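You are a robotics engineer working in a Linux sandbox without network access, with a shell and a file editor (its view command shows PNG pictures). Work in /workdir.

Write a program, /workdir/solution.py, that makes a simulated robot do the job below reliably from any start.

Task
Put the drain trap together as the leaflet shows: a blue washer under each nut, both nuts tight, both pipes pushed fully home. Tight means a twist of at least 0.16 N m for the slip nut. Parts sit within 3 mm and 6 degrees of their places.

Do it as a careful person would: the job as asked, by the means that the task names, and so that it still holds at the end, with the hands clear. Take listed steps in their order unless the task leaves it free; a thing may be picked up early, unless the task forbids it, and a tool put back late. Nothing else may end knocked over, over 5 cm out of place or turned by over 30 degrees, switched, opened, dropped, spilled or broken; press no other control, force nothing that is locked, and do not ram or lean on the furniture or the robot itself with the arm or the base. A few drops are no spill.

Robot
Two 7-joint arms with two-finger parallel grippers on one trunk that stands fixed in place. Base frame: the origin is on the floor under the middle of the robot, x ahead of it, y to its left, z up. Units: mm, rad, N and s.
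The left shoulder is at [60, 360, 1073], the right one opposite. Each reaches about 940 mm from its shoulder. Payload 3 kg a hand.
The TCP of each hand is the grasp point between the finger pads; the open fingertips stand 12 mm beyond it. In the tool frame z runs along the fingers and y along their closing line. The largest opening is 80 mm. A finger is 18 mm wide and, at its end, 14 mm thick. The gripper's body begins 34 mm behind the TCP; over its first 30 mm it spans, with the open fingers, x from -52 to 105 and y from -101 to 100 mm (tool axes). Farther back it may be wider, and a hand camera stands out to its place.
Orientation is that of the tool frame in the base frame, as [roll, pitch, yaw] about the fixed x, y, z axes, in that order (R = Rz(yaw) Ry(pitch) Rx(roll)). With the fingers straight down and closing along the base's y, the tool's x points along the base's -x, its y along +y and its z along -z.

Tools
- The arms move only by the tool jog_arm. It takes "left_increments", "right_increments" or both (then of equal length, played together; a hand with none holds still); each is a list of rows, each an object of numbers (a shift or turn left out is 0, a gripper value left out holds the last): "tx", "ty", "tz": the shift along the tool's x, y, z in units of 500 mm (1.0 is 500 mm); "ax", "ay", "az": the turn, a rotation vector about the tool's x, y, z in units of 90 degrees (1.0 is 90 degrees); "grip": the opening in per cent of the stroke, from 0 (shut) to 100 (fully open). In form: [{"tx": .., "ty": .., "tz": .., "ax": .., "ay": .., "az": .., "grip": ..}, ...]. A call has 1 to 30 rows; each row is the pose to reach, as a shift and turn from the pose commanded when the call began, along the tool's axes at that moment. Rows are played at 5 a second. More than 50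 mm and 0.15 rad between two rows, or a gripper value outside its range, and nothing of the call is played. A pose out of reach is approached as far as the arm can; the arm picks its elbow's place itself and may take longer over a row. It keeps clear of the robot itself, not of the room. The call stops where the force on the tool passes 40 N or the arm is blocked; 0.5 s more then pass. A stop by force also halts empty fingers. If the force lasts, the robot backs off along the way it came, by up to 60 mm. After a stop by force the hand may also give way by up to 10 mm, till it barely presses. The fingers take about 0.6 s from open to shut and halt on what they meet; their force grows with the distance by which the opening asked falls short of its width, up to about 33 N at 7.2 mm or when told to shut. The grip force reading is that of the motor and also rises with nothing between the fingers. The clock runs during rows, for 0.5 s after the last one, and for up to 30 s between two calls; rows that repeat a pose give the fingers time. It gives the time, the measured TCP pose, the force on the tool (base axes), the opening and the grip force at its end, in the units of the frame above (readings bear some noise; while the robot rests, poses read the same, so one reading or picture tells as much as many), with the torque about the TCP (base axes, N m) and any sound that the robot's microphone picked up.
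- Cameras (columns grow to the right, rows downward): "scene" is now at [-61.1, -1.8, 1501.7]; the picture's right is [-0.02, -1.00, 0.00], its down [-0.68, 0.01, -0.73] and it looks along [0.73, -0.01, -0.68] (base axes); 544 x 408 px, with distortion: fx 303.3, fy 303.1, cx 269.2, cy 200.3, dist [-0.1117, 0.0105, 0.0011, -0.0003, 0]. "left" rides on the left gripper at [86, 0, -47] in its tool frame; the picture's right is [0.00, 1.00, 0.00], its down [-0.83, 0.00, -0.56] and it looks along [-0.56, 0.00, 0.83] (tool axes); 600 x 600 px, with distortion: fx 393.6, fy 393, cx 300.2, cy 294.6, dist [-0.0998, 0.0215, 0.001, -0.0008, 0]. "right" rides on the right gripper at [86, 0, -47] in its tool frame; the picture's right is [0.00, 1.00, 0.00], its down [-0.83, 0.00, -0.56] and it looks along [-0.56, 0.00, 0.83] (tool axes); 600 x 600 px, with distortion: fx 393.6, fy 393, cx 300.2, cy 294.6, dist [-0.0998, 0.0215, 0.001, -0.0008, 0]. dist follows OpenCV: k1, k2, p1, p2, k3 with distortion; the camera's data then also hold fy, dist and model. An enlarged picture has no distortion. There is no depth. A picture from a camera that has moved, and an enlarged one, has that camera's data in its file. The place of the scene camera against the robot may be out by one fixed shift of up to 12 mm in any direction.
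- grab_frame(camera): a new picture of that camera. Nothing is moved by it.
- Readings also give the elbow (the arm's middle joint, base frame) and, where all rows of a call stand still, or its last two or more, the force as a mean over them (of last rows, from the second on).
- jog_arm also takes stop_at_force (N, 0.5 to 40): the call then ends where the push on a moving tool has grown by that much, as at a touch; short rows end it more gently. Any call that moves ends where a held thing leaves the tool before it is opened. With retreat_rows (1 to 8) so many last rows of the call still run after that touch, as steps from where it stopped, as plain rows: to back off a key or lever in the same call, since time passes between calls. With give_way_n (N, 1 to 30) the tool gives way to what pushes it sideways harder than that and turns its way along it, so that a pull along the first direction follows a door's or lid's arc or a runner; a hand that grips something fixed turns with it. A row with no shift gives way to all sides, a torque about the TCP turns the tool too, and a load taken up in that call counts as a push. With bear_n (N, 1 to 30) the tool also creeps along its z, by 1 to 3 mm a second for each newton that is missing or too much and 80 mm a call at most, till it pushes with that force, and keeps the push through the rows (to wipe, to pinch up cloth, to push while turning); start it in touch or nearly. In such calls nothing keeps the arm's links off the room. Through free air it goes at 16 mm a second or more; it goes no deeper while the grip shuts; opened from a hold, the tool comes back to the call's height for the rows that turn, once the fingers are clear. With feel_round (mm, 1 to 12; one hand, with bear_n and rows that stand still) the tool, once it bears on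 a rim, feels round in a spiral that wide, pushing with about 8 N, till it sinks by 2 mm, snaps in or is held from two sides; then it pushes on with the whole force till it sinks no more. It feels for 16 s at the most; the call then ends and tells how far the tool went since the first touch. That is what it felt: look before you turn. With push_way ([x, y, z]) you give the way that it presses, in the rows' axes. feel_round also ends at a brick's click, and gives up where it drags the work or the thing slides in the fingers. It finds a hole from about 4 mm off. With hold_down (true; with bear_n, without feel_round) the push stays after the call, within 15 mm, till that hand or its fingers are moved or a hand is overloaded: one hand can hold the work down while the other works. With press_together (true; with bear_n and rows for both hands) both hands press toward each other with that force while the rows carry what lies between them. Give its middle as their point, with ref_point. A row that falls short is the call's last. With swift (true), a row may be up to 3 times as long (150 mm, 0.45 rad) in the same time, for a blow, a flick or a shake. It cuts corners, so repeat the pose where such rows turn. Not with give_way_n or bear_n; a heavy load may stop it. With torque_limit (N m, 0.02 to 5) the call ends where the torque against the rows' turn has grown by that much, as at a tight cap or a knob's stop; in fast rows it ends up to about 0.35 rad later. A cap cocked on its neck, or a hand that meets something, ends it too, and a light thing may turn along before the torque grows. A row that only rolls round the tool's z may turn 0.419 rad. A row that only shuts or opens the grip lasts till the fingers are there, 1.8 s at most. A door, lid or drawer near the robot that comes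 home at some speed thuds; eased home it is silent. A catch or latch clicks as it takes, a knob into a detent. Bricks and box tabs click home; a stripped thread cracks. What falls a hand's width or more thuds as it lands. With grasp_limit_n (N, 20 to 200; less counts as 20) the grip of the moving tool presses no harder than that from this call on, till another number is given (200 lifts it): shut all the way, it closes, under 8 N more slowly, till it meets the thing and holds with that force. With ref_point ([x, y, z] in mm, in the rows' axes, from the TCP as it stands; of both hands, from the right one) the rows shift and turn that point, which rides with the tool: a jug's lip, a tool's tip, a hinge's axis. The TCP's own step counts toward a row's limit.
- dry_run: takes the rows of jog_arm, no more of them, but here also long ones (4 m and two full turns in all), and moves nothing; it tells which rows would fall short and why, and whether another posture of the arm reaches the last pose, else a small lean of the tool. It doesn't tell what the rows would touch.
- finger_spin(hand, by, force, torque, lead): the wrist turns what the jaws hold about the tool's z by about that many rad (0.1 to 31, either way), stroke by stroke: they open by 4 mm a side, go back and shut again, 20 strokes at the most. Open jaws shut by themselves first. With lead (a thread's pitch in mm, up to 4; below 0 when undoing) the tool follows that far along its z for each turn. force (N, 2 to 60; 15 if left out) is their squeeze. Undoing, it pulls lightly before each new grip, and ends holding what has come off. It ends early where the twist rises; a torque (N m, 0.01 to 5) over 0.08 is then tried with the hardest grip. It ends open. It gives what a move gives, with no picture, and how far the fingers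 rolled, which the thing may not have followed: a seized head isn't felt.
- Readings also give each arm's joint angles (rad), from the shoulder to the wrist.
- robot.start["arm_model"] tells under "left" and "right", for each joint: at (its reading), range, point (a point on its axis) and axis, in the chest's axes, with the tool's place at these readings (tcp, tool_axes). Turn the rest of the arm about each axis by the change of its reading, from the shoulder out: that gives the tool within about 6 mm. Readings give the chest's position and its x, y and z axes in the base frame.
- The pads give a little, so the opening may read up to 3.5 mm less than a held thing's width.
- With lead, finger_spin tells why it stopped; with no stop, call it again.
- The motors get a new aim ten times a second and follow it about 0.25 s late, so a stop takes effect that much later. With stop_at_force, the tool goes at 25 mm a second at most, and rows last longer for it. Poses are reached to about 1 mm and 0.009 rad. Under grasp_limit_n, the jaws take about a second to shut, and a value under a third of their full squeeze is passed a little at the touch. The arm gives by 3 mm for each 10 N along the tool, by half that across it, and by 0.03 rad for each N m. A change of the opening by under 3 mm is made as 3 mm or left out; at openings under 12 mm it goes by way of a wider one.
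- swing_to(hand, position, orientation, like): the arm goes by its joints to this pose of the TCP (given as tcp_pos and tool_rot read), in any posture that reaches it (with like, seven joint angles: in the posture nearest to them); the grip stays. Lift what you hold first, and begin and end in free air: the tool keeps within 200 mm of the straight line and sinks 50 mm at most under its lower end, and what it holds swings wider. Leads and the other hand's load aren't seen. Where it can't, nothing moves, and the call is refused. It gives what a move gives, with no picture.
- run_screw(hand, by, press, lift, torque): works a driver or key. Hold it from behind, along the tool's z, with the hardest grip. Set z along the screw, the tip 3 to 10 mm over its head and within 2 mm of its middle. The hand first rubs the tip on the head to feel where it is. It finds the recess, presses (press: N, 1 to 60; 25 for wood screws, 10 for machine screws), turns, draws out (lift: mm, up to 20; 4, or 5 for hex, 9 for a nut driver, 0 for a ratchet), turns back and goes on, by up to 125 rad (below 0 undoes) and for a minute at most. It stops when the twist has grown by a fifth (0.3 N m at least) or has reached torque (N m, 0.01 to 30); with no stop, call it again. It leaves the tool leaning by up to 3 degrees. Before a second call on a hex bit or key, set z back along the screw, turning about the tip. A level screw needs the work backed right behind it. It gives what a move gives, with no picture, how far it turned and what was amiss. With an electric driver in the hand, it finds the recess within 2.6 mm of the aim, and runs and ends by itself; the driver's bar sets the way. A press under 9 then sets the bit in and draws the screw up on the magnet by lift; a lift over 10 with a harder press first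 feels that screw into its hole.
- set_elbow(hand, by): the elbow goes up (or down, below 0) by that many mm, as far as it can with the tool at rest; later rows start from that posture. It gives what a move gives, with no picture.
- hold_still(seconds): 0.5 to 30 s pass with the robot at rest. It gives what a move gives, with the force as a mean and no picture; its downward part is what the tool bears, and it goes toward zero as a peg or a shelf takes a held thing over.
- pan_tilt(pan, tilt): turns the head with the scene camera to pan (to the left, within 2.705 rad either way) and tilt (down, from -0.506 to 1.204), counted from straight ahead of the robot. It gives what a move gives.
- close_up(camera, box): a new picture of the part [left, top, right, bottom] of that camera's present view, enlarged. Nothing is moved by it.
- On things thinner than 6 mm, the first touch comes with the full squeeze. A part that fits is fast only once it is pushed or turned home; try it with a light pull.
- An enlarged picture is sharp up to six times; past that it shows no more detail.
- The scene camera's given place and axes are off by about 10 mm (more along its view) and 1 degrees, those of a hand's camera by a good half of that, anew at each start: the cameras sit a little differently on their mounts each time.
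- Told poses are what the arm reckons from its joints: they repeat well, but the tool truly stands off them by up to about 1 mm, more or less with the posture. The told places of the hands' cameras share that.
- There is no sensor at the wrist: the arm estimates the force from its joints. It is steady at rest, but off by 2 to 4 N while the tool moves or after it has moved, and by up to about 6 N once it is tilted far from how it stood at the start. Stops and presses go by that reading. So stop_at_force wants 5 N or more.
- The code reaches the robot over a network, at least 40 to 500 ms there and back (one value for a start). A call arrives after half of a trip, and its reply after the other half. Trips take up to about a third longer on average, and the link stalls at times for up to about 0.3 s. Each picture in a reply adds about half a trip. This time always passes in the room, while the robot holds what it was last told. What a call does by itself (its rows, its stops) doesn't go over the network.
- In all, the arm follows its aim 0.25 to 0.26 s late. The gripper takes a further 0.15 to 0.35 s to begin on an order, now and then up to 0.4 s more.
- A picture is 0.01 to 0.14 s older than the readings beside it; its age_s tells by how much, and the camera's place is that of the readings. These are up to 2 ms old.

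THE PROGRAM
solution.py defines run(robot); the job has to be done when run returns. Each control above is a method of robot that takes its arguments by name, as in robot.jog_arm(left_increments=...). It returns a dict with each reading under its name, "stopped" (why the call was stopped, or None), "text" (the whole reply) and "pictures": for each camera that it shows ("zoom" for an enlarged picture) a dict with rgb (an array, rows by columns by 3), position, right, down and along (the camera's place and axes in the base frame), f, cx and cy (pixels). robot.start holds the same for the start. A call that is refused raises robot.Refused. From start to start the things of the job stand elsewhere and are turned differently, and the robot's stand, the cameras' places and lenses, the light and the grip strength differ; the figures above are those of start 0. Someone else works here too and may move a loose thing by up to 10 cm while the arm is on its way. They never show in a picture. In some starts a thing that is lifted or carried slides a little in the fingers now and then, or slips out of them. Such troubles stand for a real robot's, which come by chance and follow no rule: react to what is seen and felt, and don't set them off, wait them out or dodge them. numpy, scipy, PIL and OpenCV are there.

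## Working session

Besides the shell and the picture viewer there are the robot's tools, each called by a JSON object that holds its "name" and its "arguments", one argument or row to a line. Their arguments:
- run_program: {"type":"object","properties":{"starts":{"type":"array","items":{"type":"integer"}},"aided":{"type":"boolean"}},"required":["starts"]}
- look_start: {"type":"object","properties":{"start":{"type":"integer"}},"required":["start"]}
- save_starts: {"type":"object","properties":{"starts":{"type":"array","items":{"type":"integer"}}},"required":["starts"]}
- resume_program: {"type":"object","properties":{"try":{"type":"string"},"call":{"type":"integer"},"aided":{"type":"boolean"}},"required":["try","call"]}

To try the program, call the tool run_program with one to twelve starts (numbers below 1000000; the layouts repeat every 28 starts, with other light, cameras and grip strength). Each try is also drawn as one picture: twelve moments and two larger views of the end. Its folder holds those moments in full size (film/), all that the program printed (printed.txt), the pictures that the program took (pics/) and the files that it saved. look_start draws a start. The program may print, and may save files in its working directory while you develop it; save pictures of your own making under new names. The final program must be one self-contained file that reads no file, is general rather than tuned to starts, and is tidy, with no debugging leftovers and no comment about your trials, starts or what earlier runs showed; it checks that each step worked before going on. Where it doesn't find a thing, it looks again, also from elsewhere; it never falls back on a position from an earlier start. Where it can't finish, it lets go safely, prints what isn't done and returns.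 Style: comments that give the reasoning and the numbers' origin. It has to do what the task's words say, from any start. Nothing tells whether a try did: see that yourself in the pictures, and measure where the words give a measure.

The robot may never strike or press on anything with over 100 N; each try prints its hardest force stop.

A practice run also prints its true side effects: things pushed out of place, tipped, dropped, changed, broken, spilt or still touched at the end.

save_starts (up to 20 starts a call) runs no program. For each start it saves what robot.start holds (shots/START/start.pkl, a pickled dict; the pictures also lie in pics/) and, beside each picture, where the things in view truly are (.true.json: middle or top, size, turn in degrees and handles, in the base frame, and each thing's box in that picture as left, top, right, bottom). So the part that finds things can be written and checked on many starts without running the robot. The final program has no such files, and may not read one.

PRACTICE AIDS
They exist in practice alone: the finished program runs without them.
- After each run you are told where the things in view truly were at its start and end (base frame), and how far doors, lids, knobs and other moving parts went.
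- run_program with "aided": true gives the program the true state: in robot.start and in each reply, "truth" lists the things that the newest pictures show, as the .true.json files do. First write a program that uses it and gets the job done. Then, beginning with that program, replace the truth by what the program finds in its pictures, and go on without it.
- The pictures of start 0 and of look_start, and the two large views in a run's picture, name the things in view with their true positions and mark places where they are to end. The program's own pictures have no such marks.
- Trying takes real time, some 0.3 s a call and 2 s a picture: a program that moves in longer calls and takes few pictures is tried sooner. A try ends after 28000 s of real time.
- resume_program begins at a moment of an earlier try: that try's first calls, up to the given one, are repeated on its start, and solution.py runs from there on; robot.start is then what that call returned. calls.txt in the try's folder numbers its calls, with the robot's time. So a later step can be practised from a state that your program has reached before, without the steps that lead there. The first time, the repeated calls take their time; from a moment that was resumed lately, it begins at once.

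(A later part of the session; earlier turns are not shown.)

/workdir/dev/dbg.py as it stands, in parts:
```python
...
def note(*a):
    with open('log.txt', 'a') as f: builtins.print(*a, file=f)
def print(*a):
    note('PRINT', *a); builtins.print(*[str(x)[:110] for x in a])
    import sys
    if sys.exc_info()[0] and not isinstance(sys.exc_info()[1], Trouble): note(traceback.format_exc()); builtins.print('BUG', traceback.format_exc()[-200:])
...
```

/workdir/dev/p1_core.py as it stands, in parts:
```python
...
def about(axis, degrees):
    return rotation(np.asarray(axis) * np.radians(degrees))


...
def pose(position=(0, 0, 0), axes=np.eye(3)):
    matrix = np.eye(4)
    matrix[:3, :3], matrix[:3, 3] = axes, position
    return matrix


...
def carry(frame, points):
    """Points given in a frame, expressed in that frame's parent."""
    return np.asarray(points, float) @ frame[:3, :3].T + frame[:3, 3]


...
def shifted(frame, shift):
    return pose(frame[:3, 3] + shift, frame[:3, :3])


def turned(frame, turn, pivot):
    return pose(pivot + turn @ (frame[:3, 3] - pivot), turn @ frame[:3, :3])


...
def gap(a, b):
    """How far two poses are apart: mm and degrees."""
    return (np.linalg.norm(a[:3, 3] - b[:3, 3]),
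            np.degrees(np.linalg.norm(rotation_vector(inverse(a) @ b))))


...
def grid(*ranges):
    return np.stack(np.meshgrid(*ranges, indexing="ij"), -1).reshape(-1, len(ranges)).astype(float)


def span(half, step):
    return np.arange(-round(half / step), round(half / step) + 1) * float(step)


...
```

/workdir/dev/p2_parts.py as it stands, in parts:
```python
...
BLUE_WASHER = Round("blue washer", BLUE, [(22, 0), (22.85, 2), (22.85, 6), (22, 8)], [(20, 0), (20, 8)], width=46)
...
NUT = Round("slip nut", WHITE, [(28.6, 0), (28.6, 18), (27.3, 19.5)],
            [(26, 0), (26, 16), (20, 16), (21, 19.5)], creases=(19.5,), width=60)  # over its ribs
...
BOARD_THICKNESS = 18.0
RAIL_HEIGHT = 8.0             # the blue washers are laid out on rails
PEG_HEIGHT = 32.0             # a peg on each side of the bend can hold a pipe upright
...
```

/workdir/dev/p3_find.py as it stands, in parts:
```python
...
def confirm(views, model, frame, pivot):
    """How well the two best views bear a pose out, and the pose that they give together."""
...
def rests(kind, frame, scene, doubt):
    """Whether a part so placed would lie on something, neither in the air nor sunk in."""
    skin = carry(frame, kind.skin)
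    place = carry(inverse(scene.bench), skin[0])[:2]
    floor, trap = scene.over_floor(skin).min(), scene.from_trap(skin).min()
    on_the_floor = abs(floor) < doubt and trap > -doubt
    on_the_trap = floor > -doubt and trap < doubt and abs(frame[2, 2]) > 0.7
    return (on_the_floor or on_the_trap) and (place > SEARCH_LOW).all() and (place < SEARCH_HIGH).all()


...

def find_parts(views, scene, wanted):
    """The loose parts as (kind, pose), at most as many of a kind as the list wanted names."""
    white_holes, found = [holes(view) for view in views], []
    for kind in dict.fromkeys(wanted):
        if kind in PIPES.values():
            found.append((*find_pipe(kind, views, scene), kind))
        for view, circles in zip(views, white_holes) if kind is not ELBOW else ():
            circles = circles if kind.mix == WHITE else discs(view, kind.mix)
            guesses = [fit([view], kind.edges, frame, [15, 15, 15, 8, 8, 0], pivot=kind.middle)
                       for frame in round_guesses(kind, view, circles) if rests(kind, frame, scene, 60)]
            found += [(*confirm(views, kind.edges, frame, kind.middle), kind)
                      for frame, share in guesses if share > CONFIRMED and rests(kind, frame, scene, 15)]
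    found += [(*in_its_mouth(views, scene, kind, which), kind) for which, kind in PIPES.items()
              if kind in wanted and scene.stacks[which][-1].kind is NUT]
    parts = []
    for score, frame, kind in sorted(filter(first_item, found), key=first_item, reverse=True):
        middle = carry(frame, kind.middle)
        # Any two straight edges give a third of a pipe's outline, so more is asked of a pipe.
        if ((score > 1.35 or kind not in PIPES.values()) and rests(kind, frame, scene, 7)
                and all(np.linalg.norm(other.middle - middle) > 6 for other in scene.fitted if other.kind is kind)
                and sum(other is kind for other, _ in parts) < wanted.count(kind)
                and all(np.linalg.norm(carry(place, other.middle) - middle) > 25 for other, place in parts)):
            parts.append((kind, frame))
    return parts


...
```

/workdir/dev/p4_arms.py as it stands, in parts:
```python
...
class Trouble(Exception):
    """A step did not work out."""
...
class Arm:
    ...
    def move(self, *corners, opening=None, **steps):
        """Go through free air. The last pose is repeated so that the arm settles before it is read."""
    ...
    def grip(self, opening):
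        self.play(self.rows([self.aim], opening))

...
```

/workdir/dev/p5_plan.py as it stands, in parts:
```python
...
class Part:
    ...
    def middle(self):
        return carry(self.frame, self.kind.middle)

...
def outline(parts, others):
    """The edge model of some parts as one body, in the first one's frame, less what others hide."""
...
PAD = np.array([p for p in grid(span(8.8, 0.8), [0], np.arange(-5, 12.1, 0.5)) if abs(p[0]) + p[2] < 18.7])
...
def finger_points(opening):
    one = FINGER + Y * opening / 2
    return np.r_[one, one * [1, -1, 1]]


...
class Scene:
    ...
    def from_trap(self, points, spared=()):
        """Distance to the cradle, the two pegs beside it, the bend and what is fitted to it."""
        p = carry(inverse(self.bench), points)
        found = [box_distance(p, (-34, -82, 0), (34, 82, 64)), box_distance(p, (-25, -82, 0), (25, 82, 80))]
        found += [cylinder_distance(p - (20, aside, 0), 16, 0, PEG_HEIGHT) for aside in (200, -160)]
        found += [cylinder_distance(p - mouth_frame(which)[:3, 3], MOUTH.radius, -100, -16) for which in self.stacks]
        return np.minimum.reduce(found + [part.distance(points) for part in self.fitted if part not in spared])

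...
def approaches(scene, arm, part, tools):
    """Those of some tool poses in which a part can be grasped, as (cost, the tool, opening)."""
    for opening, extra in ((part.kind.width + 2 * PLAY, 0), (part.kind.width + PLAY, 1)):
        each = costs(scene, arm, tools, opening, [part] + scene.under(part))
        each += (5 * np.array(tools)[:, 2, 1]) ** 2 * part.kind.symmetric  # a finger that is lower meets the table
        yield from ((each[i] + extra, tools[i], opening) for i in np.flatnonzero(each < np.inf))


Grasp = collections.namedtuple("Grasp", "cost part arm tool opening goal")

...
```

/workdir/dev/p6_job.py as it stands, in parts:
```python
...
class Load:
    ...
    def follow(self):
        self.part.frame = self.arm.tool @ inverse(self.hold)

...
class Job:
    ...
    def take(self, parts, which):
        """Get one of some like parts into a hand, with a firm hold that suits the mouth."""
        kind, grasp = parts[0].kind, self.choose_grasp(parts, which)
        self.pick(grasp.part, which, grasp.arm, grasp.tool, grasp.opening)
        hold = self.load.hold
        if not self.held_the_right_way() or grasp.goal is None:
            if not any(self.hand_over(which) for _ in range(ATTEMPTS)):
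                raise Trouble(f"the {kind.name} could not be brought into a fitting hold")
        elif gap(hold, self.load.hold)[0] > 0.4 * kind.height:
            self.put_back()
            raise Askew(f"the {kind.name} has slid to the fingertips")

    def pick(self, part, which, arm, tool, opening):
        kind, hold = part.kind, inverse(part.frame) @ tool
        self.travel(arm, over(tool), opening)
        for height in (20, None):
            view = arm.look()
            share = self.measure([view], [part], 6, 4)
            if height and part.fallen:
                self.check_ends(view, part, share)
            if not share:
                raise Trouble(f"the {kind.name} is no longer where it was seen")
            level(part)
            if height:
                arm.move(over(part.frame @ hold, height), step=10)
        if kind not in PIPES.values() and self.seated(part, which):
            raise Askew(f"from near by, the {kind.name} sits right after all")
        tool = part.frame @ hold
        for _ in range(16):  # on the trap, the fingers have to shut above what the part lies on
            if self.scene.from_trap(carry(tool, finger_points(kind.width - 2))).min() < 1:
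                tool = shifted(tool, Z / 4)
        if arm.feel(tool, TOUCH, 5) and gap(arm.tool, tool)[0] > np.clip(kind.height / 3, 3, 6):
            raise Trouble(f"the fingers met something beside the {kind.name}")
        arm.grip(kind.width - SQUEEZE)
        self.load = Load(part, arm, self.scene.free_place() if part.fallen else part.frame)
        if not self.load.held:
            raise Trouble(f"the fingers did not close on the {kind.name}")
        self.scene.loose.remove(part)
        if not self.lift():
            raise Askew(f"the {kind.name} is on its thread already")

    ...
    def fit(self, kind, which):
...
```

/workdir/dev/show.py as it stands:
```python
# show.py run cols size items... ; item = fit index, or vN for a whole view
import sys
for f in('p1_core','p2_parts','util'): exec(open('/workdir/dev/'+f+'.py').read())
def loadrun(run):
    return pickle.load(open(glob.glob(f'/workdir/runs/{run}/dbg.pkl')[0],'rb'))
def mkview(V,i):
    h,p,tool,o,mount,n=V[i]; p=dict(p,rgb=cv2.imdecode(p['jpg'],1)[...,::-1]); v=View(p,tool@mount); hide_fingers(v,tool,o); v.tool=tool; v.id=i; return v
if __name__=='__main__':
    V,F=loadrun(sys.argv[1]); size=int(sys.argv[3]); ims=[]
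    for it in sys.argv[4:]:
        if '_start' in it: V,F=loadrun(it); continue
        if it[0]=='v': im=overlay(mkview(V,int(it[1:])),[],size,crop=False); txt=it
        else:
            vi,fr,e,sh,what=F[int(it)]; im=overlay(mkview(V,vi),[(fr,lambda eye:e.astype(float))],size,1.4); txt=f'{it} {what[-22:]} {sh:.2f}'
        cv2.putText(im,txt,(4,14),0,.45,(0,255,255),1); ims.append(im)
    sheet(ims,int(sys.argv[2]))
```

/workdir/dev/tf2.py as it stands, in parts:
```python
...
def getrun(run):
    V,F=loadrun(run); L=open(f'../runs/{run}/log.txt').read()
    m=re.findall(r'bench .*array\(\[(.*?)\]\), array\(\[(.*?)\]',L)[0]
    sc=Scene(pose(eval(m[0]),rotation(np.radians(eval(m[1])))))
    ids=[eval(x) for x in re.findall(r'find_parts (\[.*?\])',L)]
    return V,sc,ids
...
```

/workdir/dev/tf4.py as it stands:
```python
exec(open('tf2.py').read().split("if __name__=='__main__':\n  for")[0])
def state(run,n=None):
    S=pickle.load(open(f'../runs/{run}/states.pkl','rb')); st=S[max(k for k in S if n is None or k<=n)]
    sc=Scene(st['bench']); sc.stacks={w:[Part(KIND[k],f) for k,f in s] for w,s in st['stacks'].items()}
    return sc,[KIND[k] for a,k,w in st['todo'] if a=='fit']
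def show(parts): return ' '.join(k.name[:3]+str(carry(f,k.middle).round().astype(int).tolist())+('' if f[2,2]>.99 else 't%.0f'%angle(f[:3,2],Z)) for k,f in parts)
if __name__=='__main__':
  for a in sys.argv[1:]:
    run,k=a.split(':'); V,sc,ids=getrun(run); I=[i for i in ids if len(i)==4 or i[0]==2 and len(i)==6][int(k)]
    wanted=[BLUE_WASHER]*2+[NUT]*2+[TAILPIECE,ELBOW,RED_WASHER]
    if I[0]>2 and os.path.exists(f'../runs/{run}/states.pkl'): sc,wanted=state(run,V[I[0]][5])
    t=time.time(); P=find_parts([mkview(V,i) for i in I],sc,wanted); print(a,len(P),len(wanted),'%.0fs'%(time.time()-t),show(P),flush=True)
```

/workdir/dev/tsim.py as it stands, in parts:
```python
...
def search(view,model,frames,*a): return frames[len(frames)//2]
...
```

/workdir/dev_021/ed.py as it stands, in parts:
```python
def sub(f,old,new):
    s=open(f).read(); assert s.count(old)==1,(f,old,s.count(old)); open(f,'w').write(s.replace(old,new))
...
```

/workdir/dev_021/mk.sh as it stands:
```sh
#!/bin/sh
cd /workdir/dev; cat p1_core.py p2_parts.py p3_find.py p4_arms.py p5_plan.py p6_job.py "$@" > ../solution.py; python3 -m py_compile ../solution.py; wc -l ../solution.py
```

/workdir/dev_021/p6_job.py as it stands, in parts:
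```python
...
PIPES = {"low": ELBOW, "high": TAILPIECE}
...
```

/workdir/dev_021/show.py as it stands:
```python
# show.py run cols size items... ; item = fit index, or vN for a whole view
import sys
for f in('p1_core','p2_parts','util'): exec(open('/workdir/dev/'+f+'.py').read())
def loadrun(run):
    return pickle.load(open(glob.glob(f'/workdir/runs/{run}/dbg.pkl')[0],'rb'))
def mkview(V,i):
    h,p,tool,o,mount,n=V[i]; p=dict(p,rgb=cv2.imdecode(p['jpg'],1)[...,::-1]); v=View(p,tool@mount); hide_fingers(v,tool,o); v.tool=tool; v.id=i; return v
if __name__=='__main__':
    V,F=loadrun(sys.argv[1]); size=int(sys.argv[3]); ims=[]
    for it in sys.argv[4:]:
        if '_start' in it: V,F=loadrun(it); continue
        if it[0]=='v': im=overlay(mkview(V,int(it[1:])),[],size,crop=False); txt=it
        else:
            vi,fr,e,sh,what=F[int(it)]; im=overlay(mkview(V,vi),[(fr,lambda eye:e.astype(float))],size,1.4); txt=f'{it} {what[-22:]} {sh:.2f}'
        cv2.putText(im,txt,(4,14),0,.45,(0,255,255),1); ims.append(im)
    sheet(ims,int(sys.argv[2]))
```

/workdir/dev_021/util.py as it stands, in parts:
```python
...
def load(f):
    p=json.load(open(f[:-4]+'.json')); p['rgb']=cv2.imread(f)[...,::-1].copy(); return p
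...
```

```bash
cd /workdir/dev; cat tf2.py ed.py tf7.py tf9.py; cat util.py | head -60; grep -n "find_parts" ../runs/029_start38/log.txt ../runs/029_start53/log.txt ../runs/029_start39/log.txt | awk -F, 'NF==4' | cut -c1-110
```

```text
import sys,time,re
exec(open('show.py').read().split("if __name__")[0])
for f in('p3_find','p4_arms','p5_plan'): exec(open(f+'.py').read())
KIND={k.name:k for k in(MOUTH,BLUE_WASHER,RED_WASHER,NUT,TAILPIECE,ELBOW)}
def getrun(run):
    V,F=loadrun(run); L=open(f'../runs/{run}/log.txt').read()
    m=re.findall(r'bench .*array\(\[(.*?)\]\), array\(\[(.*?)\]',L)[0]
    sc=Scene(pose(eval(m[0]),rotation(np.radians(eval(m[1])))))
    ids=[eval(x) for x in re.findall(r'find_parts (\[.*?\])',L)]
    return V,sc,ids
if __name__=='__main__':
  for run in('022_start12','022_start14'):
    V,sc,ids=getrun(run); views=[mkview(V,i) for i in [i for i in ids if len(i)==6][-1]]
    for g in pipe_guesses(ELBOW,views,sc.bench):
        print(carry(g,ELBOW.middle),g[:3,0],end=' ')
        for loose,re_ in (([6,6,6,8,8,8],(9,7,5,4)),([15]*3+[25]*3,(16,16,12,12,9,7,5,4)),([15]*3+[25]*3,(24,20,16,12,9,7,5,4))):
            f,sh=fit(views,ELBOW.edges,g,loose,re_,ELBOW.middle); print('| %.2f %.2f'%(sh,confirm(views,ELBOW.edges,f,ELBOW.middle)[0]),end=' ')
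        print(carry(f,ELBOW.middle),f[:3,1])
def sub(f,old,new):
    s=open(f).read(); assert s.count(old)==1,(f,old,s.count(old)); open(f,'w').write(s.replace(old,new))
def cut(f,a,b,new):
    s=open(f).read(); i=s.index(a); j=s.index(b,i) if b else len(s); open(f,'w').write(s[:i]+new+s[j:])
exec(open('tf4.py').read().split("if __name__=='__main__':\n  for a")[0])
for run in sys.argv[1:]:
    V,sc,ids=getrun(run); L=open(f'../runs/{run}/log.txt').read()
    if 'DROP outlet' not in L: continue
    post=L[L.index('DROP outlet'):]; I=eval(re.findall(r'find_parts (\[.*?\])',post)[0])
    tr=(['']+re.findall(r'TRUE outlet.*',post[:post.index('find_parts')]))[-1]
    sc,wanted=state(run,V[I[0]][5]); views=[mkview(V,i) for i in I]
    t=time.time(); P=find_parts(views,sc,[ELBOW])
    print(run,tr[18:],'|',show(P),[('%.2f'%confirm(views,ELBOW.edges,f,ELBOW.middle)[0],'yaw%.0f'%np.degrees(np.arctan2(f[1,0],f[0,0])),'swapped t%.0f'%angle((f@ELBOW.swap)[:3,2],Z)) for k,f in P],'%.0fs'%(time.time()-t),'mouth %.2f'%in_its_mouth(views,sc,ELBOW,'low')[0],flush=True)
exec(open('tf4.py').read().split("if __name__=='__main__':\n  for a")[0])
for run in sys.argv[1:]:
    try: V,sc,ids=getrun(run)
    except Exception as e: continue
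    L=open(f'../runs/{run}/log.txt').read(); blk=L[L.index('find_parts'):].split('\n')[1:9]
    old={m[1]:np.array(list(map(float,m[2].split()))) for l in blk for m in [re.match(r'     (tailpiece|outlet elbow) \[(.*?)\]',l)] if m}
    views=[mkview(V,i) for i in ids[0]]; t=time.time(); P=find_parts(views,sc,[TAILPIECE,ELBOW])
    new={k.name:(carry(f,k.middle),f) for k,f in P}
    print(run,' '.join('%s:%s'%(n[0],'MISSING(old %s)'%(n in old) if n not in new else 'NEW' if n not in old else '%.1f%s'%(np.linalg.norm(new[n][0]-old[n]),'L' if new[n][1][2,2]<.5 else '')) for n in('tailpiece','outlet elbow')),'%.0fs'%(time.time()-t),end='; ',flush=True)
import json,pickle,glob,os
np.set_printoptions(precision=2,suppress=True,linewidth=200)
_a=np.arcsin(0.562)
TOLD=pose([85.75,0,-47.5],np.array([[0,1,0],[-np.cos(_a),0,-np.sin(_a)],[-np.sin(_a),0,np.cos(_a)]]).T)
def load(f):
    p=json.load(open(f[:-4]+'.json')); p['rgb']=cv2.imread(f)[...,::-1].copy(); return p
def overlay(view,items,size=480,pad=1.25,crop=True):
    pts=[]
    for frame,model in items:
        e=model(carry(inverse(frame),view.eye)); at,n=drawn(view,frame,e); off,good=snap(view,at,n,e[:,3],1.5)
        pts.append(np.c_[at,good&(abs(off)<.8),view.shows(at)])
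    pts=np.concatenate(pts) if pts else np.zeros((0,4)); H=view.rgb.shape[0]
    if crop:
        q=pts[:,:2].clip(0,H); c=(q.min(0)+q.max(0))/2; w=max(20,(q.max(0)-q.min(0)).max()*pad)
    else: c=np.array([H/2,H/2]); w=H
    s=size/w; M=np.array([[-s,0,size/2+s*c[0]],[0,-s,size/2+s*c[1]]])
    im=cv2.warpAffine(view.rgb[...,::-1].clip(0,255).astype('u1'),M,(size,size),flags=cv2.INTER_CUBIC)
    for u,v,g,sh in pts:
        if not sh: continue
        x,y=M@[u,v,1]; cv2.circle(im,(int(round(x)),int(round(y))),1,(0,255,0) if g else (255,0,255),-1)
    return im
def sheet(ims,cols,f='/workdir/pics/m.png'):
    ims=list(ims)
    while len(ims)%cols: ims.append(0*ims[0])
    cv2.imwrite(f,np.vstack([np.hstack(ims[i:i+cols]) for i in range(0,len(ims),cols)]))
../runs/029_start38/log.txt:43:find_parts [10, 11, 12, 13] 24s
../runs/029_start38/log.txt:101:find_parts [24, 25, 26, 27] 16s
../runs/029_start38/log.txt:144:find_parts [34, 35, 36, 37] 17s
../runs/029_start38/log.txt:170:find_parts [40, 41, 42, 43] 4s
../runs/029_start38/log.txt:198:find_parts [49, 50, 51, 52] 7s
../runs/029_start38/log.txt:229:find_parts [61, 62, 63, 64] 4s
../runs/029_start38/log.txt:258:find_parts [70, 71, 72, 73] 6s
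../runs/029_start53/log.txt:98:find_parts [21, 22, 23, 24] 13s
../runs/029_start53/log.txt:133:find_parts [27, 28, 29, 30] 17s
../runs/029_start53/log.txt:154:find_parts [34, 35, 36, 37] 5s
../runs/029_start53/log.txt:175:find_parts [41, 42, 43, 44] 17s
../runs/029_start53/log.txt:196:find_parts [48, 49, 50, 51] 8s
../runs/029_start53/log.txt:218:find_parts [55, 56, 57, 58] 16s
../runs/029_start39/log.txt:99:find_parts [21, 22, 23, 24] 7s
../runs/029_start39/log.txt:174:find_parts [38, 39, 40, 41] 5s
../runs/029_start39/log.txt:216:find_parts [49, 50, 51, 52] 9s
../runs/029_start39/log.txt:378:find_parts [62, 63, 64, 65] 2s
../runs/029_start39/log.txt:418:find_parts [72, 73, 74, 75] 5s
../runs/029_start39/log.txt:439:find_parts [84, 85, 86, 87] 4s
../runs/029_start39/log.txt:470:find_parts [98, 99, 100, 101] 3s
../runs/029_start39/log.txt:490:find_parts [105, 106, 107, 108] 1s
../runs/029_start39/log.txt:508:find_parts [112, 113, 114, 115] 2s
```

```bash
cd /workdir/dev; python3 show.py 029_start39 3 400 v72 v74 v76 029_start53 v27 v29 v33
```

```text
(no output)
```

View /workdir/pics/m.png

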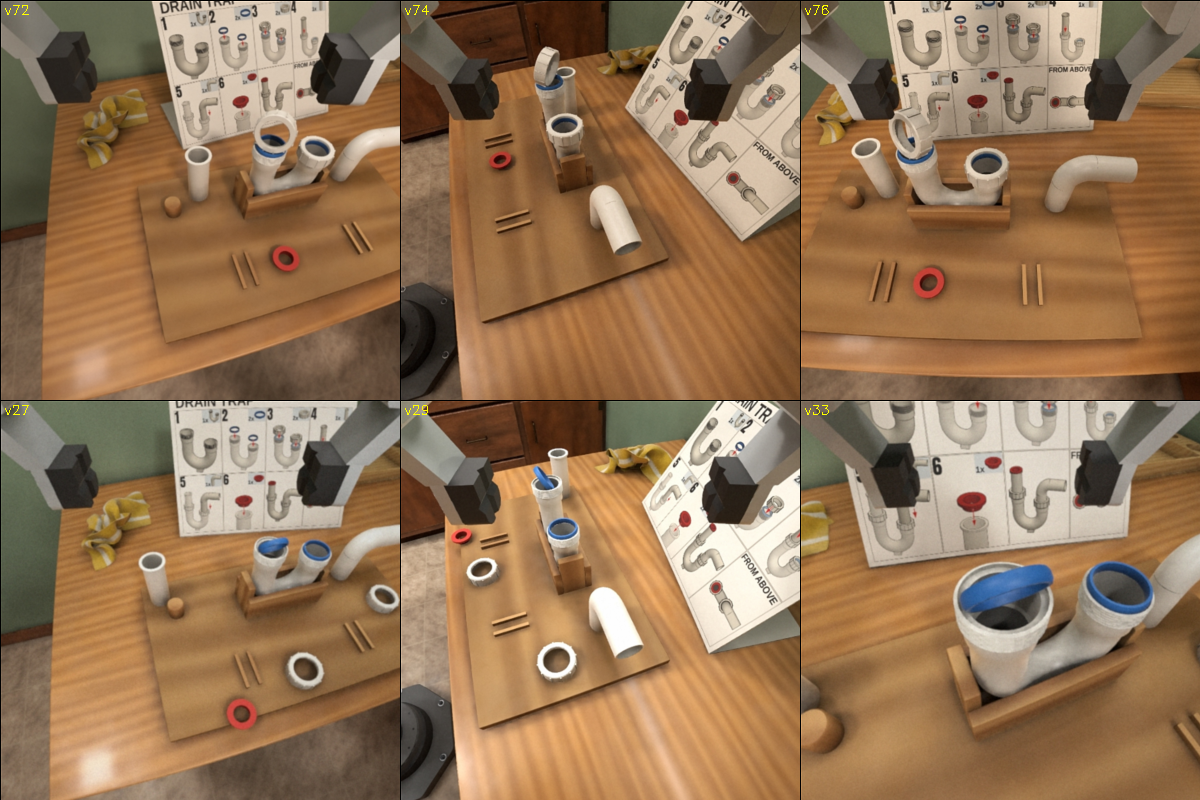

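```bash
cd /workdir/dev; cp p3_find.py p3_029.bak; cp p6_job.py p6_029.bak; cat > /tmp/e.py <<'EOF'
exec(open('ed.py').read())
sub('p3_find.py','''    on_the_trap = floor > -doubt and trap < doubt and abs(frame[2, 2]) > 0.7
''','''    on_the_trap = floor > -doubt and trap < doubt and (abs(frame[2, 2]) > 0.7 or floor > 90)  # or in a mouth
''')
sub('p3_find.py','''def find_parts(views''','''def lodged(views, scene, kind, which):
    """The score and pose of a ring that has fallen into a mouth, where it stays at any slant, partly hidden."""
    last, best = scene.stacks[which][-1], (0.0, None)
    top = carry(last.frame, last.kind.height * Z)
    frames = [turned(pose(top - kind.middle), about(Z, heading) @ about(Y, slant), top)
              for heading, slant in grid(range(0, 360, 20), range(20, 100 if kind is BLUE_WASHER else 170, 20))]
    for view in views[-4:]:
        frame = search(view, kind.edges, frames, grid(span(6, 3), span(6, 3), range(0, 30, 3)), 3.0)
        for reaches in ((9, 6), (4, 2.5)):
            model = outline([Part(kind, frame)], scene.fitted)
            frame = fit(views, model, frame, [5, 5, 5, 15, 15, 0], reaches, kind.middle)[0]
        best = max(best, confirm(views, model, frame, kind.middle), key=first_item)
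    return best


def find_parts(views''')
EOF
python3 /tmp/e.py; cat > tf10.py <<'EOF'
exec(open('tf4.py').read().split("if __name__=='__main__':\n  for a")[0])
for a in sys.argv[1:]:
    run=a.split(':')[0]; V,sc,ids=getrun(run); L=open(f'../runs/{run}/log.txt').read()
    for I in [i for i in ids if len(i)==4 and i[0]>2 and (':' not in a or str(i[0]) in a.split(':')[1:])]:
        sc,wanted=state(run,V[I[0]][5]); views=[mkview(V,i) for i in I]; kind=wanted[0]
        if kind in PIPES.values(): continue
        pre=L[:L.index('find_parts '+str(I))]; tr=re.findall(r'TRUE (?:slip|flange) '+('nut' if kind is NUT else 'washer')+r' (\[.*?\]) yaw \S+ (tilt \d+)',pre)[-1:]
        out=[]; t=time.time()
        for w in sc.stacks:
            s,f=lodged(views,sc,kind,w); out.append('%s %.2f %s'%(w,s,show([(kind,f)])+' rests%d'%rests(kind,f,sc,7) if s else ''))
        print(run[4:],I[0],tr,out,'%.0fs'%(time.time()-t),flush=True)
EOF
export OMP_NUM_THREADS=1; python3 tf10.py 029_start38 > /tmp/a.txt & python3 tf10.py 029_start53:21:27:34 029_start39 > /tmp/b.txt; wait; cat /tmp/a.txt /tmp/b.txt
```

```text
start38 10 [('[602.0, -186.0, 764.0]', 'tilt 0')] ['low 0.00 ', 'high 0.00 '] 3s
start38 24 [('[699.0, 10.0, 762.0]', 'tilt 180')] ['low 0.00 ', 'high 0.00 '] 3s
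start38 34 [('[799.0, 58.0, 909.0]', 'tilt 163')] ['low 0.00 ', 'high 1.96 blu[799, 58, 909]t16 rests1'] 3s
start38 40 [('[791.0, 56.0, 912.0]', 'tilt 56')] ['low 0.00 ', 'high 1.88 blu[792, 55, 912]t57 rests1'] 3s
start38 49 [('[791.0, 56.0, 912.0]', 'tilt 56')] ['low 0.00 ', 'high 1.85 blu[791, 55, 912]t57 rests1'] 4s
start38 61 [('[791.0, 56.0, 912.0]', 'tilt 56')] ['low 0.00 ', 'high 1.84 blu[791, 55, 912]t57 rests1'] 4s
start38 70 [('[791.0, 56.0, 912.0]', 'tilt 56')] ['low 0.00 ', 'high 1.88 blu[791, 55, 912]t57 rests1'] 3s
start53 21 [('[794.0, 54.0, 909.0]', 'tilt 17')] ['low 0.00 ', 'high 1.89 blu[793, 54, 910]t16 rests1'] 4s
start53 27 [('[787.0, 60.0, 913.0]', 'tilt 119')] ['low 0.00 ', 'high 1.70 blu[787, 59, 912]t61 rests1'] 3s
start53 34 [('[787.0, 60.0, 913.0]', 'tilt 119')] ['low 0.00 ', 'high 1.65 blu[787, 59, 913]t61 rests1'] 3s
start39 21 [('[788.0, 58.0, 909.0]', 'tilt 13')] ['low 0.00 ', 'high 1.89 blu[787, 59, 909]t13 rests1'] 3s
start39 38 [('[791.0, -31.0, 878.0]', 'tilt 15')] ['low 1.73 sli[791, -31, 878]t15 rests1', 'high 0.00 '] 7s
start39 49 [('[793.0, -30.0, 882.0]', 'tilt 0')] ['low 0.00 ', 'high 0.00 '] 8s
start39 62 [('[793.0, 67.0, 906.0]', 'tilt 36')] ['low 0.00 ', 'high 1.80 sli[792, 66, 906]t37 rests1'] 7s
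start39 72 [('[793.0, 60.0, 934.0]', 'tilt 75')] ['low 0.00 ', 'high 1.70 sli[792, 59, 933]t75 rests1'] 7s
start39 84 [('[793.0, 60.0, 934.0]', 'tilt 75')] ['low 0.00 ', 'high 1.62 sli[792, 59, 933]t75 rests1'] 8s
start39 98 [('[793.0, 60.0, 934.0]', 'tilt 75')] ['low 0.00 ', 'high 1.75 sli[792, 59, 933]t75 rests1'] 7s
start39 105 [('[793.0, 60.0, 934.0]', 'tilt 75')] ['low 0.00 ', 'high 1.68 sli[792, 59, 934]t75 rests1'] 6s
start39 112 [('[793.0, 60.0, 934.0]', 'tilt 75')] ['low 0.00 ', 'high 1.70 sli[792, 59, 934]t75 rests1'] 7s
```

```bash
cd /workdir/dev; cat > /tmp/e.py <<'EOF'
exec(open('ed.py').read())
sub('p3_find.py','''    on_the_trap = floor > -doubt and trap < doubt and (abs(frame[2, 2]) > 0.7 or floor > 90)  # or in a mouth
''','''    steep = abs(frame[2, 2]) < 0.7  # only a mouth can hold it so
    on_the_trap = trap < doubt and floor > (CRADLE_HEIGHT if steep else -doubt)
''')
sub('p2_parts.py','''RAIL_HEIGHT = 8.0 ''','''CRADLE_HEIGHT = 80.0          # the bend stands loose in a wooden cradle
RAIL_HEIGHT = 8.0 ''')
sub('p5_plan.py','(25, 82, 80))','(25, 82, CRADLE_HEIGHT))')
sub('p3_find.py','''              if kind in wanted and scene.stacks[which][-1].kind is NUT]
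''','''              if kind in wanted and scene.stacks[which][-1].kind is NUT]
    found += [(*lodged(views, scene, kind, which), kind) for which in scene.stacks
              for kind in wanted[:1] if kind not in PIPES.values()]  # the one whose turn it is
''')
sub('p6_job.py','''        tool = part.frame @ hold
        for _ in range(16):  # on the trap, the fingers have to shut above what the part lies on
            if self.scene.from_trap(carry(tool, finger_points(kind.width - 2))).min() < 1:
                tool = shifted(tool, Z / 4)
''','''        tool = above_rim(self.scene, part, part.frame @ hold)
''')
sub('p5_plan.py','''Grasp = collections''','''def above_rim(scene, part, tool):
    """Adjust a grasp so that the fingers shut above the rim on which a ring lies.

    They then overlap it but little, and it would flip out unless the pads' lowest part met its widest.
    """
    for _ in range(16):
        if scene.from_trap(carry(tool, finger_points(part.kind.width - 2))).min() < 0.8:
            pad = carry(tool, PAD)
            lowest = pad[pad[:, 2] < max(pad[:, 2].min(), part.middle[2]) + 1.5].mean(0)
            tool = shifted(tool, (part.middle - lowest) * [1, 1, 0] * (part.kind not in PIPES.values()) + Z / 4)
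    return tool


Grasp = collections''')
sub('p5_plan.py','''        each += (5 * np.array(tools)[:, 2, 1]) ** 2 * part.kind.symmetric  # a finger that is lower meets the table
''','''        each += (12 * np.array(tools)[:, 2, 1]) ** 2 * part.kind.symmetric  # the lower finger meets what it lies on
''')
sub('p6_job.py','''        elif gap(hold, self.load.hold)[0] > 0.4 * kind.height:''','''        elif (hold - self.load.hold)[:3, 3] @ hold[:3, 2] > 0.4 * kind.height:''')
EOF
python3 /tmp/e.py; cat > x_cock.py <<'EOF'
# practice only: let rings fall just over the mouth
_feel=Arm.feel; _X={}
_init=Job.__init__
def _xinit(self,robot):
    _init(self,robot); _X['job']=self; self.todo=[s for s in self.todo[:6] if s[0]=='fit']; _X['left']=collections.Counter()
    _X['rng']=np.random.default_rng(int(robot.start['pictures']['left']['rgb'].astype(int).sum()))
Job.__init__=_xinit
def _xfeel(arm,tool,force,step=3.0):
    J=_X['job']; L=J.load; rng=_X['rng']
    if traceback.extract_stack()[-2].name=='lower' and _X['left'][J.todo[0]]<(2 if L.kind is not NUT else J.todo[0][2]=='high'):
        _X['left'][J.todo[0]]+=1; a=arm.aim; L.follow()
        off=np.r_[rng.normal(0,3,2),rng.uniform(12,22)]; tilt=rng.uniform(0,25)
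        arm.move(shifted(a,off),turned(shifted(a,off),about(a[:3,1],-tilt),L.part.middle+off)); note('DROP',L.kind.name,off,tilt)
        arm.grip(L.kind.width+8); J.robot.hold_still(seconds=1)
        raise Trouble('(let fall: '+L.kind.name+')')
    return _feel(arm,tool,force,step)
Arm.feel=_xfeel
EOF
./mk.sh dbg.py x_cock.py; cat tsim.py | head -70
```

```text
1998 ../solution.py
# kinematic rehearsal of the planner: no pictures, no physics
exec(open('tplan.py').read().split("if __name__")[0]); exec(open('p6_job.py').read())
import builtins
LOG=[]
def _play(self,rows,**k):
    v=np.array([rows[-1][key] for key in ROW_KEYS]); J=self.job
    for r in rows:
        u=np.array([r[key] for key in ROW_KEYS]); t=self.aim@pose(500*u[:3],rotation(np.pi/2*u[3:]))
        h=min(J.scene.distance(carry(t,HAND)).min(),J.scene.over_floor(carry(t,HAND)).min())
        if h<1: LOG.append('HIT %.0f %s'%(h,t[:3,3])); break
        if self.slack(t)<-1: LOG.append('FAR %s'%t[:3,3]); break
    self.aim=self.aim@pose(500*v[:3],rotation(np.pi/2*v[3:]))
    self.readings[self.hand+'_tcp_pos']=self.aim[:3,3]; self.readings[self.hand+'_tool_rot']=Rotation.from_matrix(self.aim[:3,:3]).as_euler('xyz')
    if 'grip' in rows[-1]: self.readings[self.hand+'_opening']=rows[-1]['grip']*.8
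Arm.tuck_in=lambda s:None; Arm.play=_play; Arm.can_follow=lambda *a:True
class V:
    def project(s,p): return p
    def shows(s,p): return np.ones(len(p))
Arm.look=lambda s:V()
def _feel(self,tool,force,step=3):
    import traceback
    who=traceback.extract_stack()[-2].name; L=self.job.load
    if who=='lower': tool=shifted(tool,Z*(18+7*(L.kind is NUT)+1.5*(L.kind is BLUE_WASHER)))
    if who=='rake' and force==PUSH:
        d=(tool-self.aim)[:3,3]; LOG.append('rake %s'%d.round()); self.job.ring.frame=shifted(self.job.ring.frame,d-3*unit(d))
    self.move(tool); return who=='lower'
Arm.feel=_feel
Load.held=True
def _lal(self):
    L=self.load; L.part.frame=L.arm.tool@inverse(L.hold); L.arm.readings[L.arm.hand+'_opening']=L.kind.width-1; return V()
Job.look_at_load=_lal; Job.held_the_right_way=lambda s:bool(_lal(s)); Job.measure=Job.look_at_mouth=Job.look_at_elbow=lambda *a:True; Job.survey=lambda *a:None
def search(view,model,frames,*a): return frames[len(frames)//2]
_rake=Job.rake
def _rk(self,ring,which): self.ring=ring; return _rake(self,ring,which)
Job.rake=_rk
def _tight(self,kind,which):
    if not strokes(self.scene,self.arms,which): raise Trouble('no strokes')
    self.scene.stacks[which][-1].frame=self.scene.seat(kind,which)
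Job.tighten=_tight
_L=Load.__init__
def _li(self,part,arm,home): _L(self,part,arm,home); LOG.append(f'{part.kind.name[0]}{arm.hand[0]}y{arm.yaw(arm.tool):.0f}t{angle(arm.tool[:3,2],-Z):.0f}/{angle(self.hold[:3,2],-Z):.0f}')
Load.__init__=_li
def rehearse(s,change=None):
    sc,arms=true_scene(s); t0=time.time(); J=Job(arms[0].robot); J.scene=sc; LOG.clear(); J.robot.Refused=KeyError
    for a in J.arms: a.job=J
    try:
        while J.todo:
            if change: change(J)
            a,k,w=st=J.todo[0]
            try: getattr(J,a)(k,w); J.todo.remove(st)
            except Askew as e:
                LOG.append('ASKEW'); J.failures[st]+=1
                if J.failures[st]>2: raise
    except Trouble as e: LOG.append('FAIL '+str(e) if str(e) else '')
    print(s,' '.join(LOG),'%.0fs'%(time.time()-t0),flush=True)
if __name__=='__main__':
    for s in map(int,sys.argv[1:]): rehearse(s)
```

```bash
cd /workdir/dev; sed -n 402,416p ../runs/029_start30/log.txt | cut -c1-330; grep -n "PRINT" ../runs/029_start30/log.txt | head -12
```

```text
  250 667.9 _attempt2/attempt/tighten/grip r  [792.3, 18.8, 881.3] y80.0 t19.9 F [-0.7, 1.5, -0.6] T [-0.33, -0.18, 0.07] E [370.0, -282.1, 1138.9] o 68.6 0.1  
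  251 669.9 attempt/tighten/rise/move r  [792.3, 18.7, 931.5] y79.9 t19.9 F [0.1, 0.1, -1.6] T [0.07, -0.18, 0.19] E [365.1, -283.0, 1159.9] o 68.6 0.0  
    fit 61 view 70 slip_nut [792.88  19.11 865.3 ] d [-0.44 -0.66  0.74] axis [0.05 0.48] yaw -89.7 share 0.96
STEP 252 fit slip nut high real 1046
PRINT no grasp reaches the slip nut
  253 674.1 _attempt2/attempt/let_go/grip r  [792.3, 18.7, 931.4] y80.0 t19.9 F [0.1, 0.3, -1.6] T [0.06, -0.17, 0.18] E [365.1, -283.0, 1159.9] o 78.6 0.0  
  254 676.1 attempt/let_go/rise/move r  [792.0, 18.8, 981.6] y80.0 t19.9 F [0.7, -0.2, -1.4] T [0.05, 0.13, 0.14] E [360.2, -279.9, 1175.1] o 78.6 0.1  
  255 680.5 attempt/survey/travel/move r  [624.1, -136.5, 1137.5] y14.8 t0.1 F [-0.1, 1.0, -2.6] T [-0.09, -0.12, -0.02] E [185.9, -332.9, 1373.1] o 78.6 0.1  
  257 684.8 attempt/survey/travel/move l  [623.3, 263.3, 1137.8] y-14.6 t0.1 F [-0.4, 0.1, -2.0] T [0.11, -0.04, -0.04] E [150.9, 345.2, 1385.9] o 78.2 0.0  
  259 689.3 attempt/survey/travel/move r  [764.2, -227.5, 1097.3] y69.9 t0.1 F [0.6, -0.4, -3.1] T [0.12, 0.01, 0.14] E [304.1, -363.9, 1290.1] o 78.6 0.0  
  261 693.7 attempt/survey/travel/move l  [761.9, 353.9, 1097.8] y-69.8 t0.0 F [0.3, -1.6, -0.3] T [0.12, -0.05, -0.12] E [280.9, 361.9, 1313.0] o 78.2 0.0  
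find_parts [71, 72, 73, 74] 4s
     slip nut [868.28  54.69 776.96] [ 0.27  0.16 -0.95]
PRINT no grasp reaches the slip nut
  263 704.0 attempt/survey/travel/move r  [625.4, -137.2, 1138.2] y14.7 t0.1 F [0.2, 1.9, -1.2] T [-0.33, -0.06, 0.26] E [187.8, -334.1, 1371.9] o 78.6 0.0  
89:PRINT (let fall: blue washer)
164:PRINT (let fall: slip nut)
208:PRINT (let fall: slip nut)
223:PRINT the slip nut lies the other way round
229:PRINT the slip nut lies the other way round
247:PRINT the other hand can't take the slip nut over
406:PRINT no grasp reaches the slip nut
415:PRINT no grasp reaches the slip nut
422:PRINT no grasp reaches the slip nut
429:PRINT no grasp reaches the slip nut
436:PRINT no grasp reaches the slip nut
443:PRINT no grasp reaches the slip nut
```

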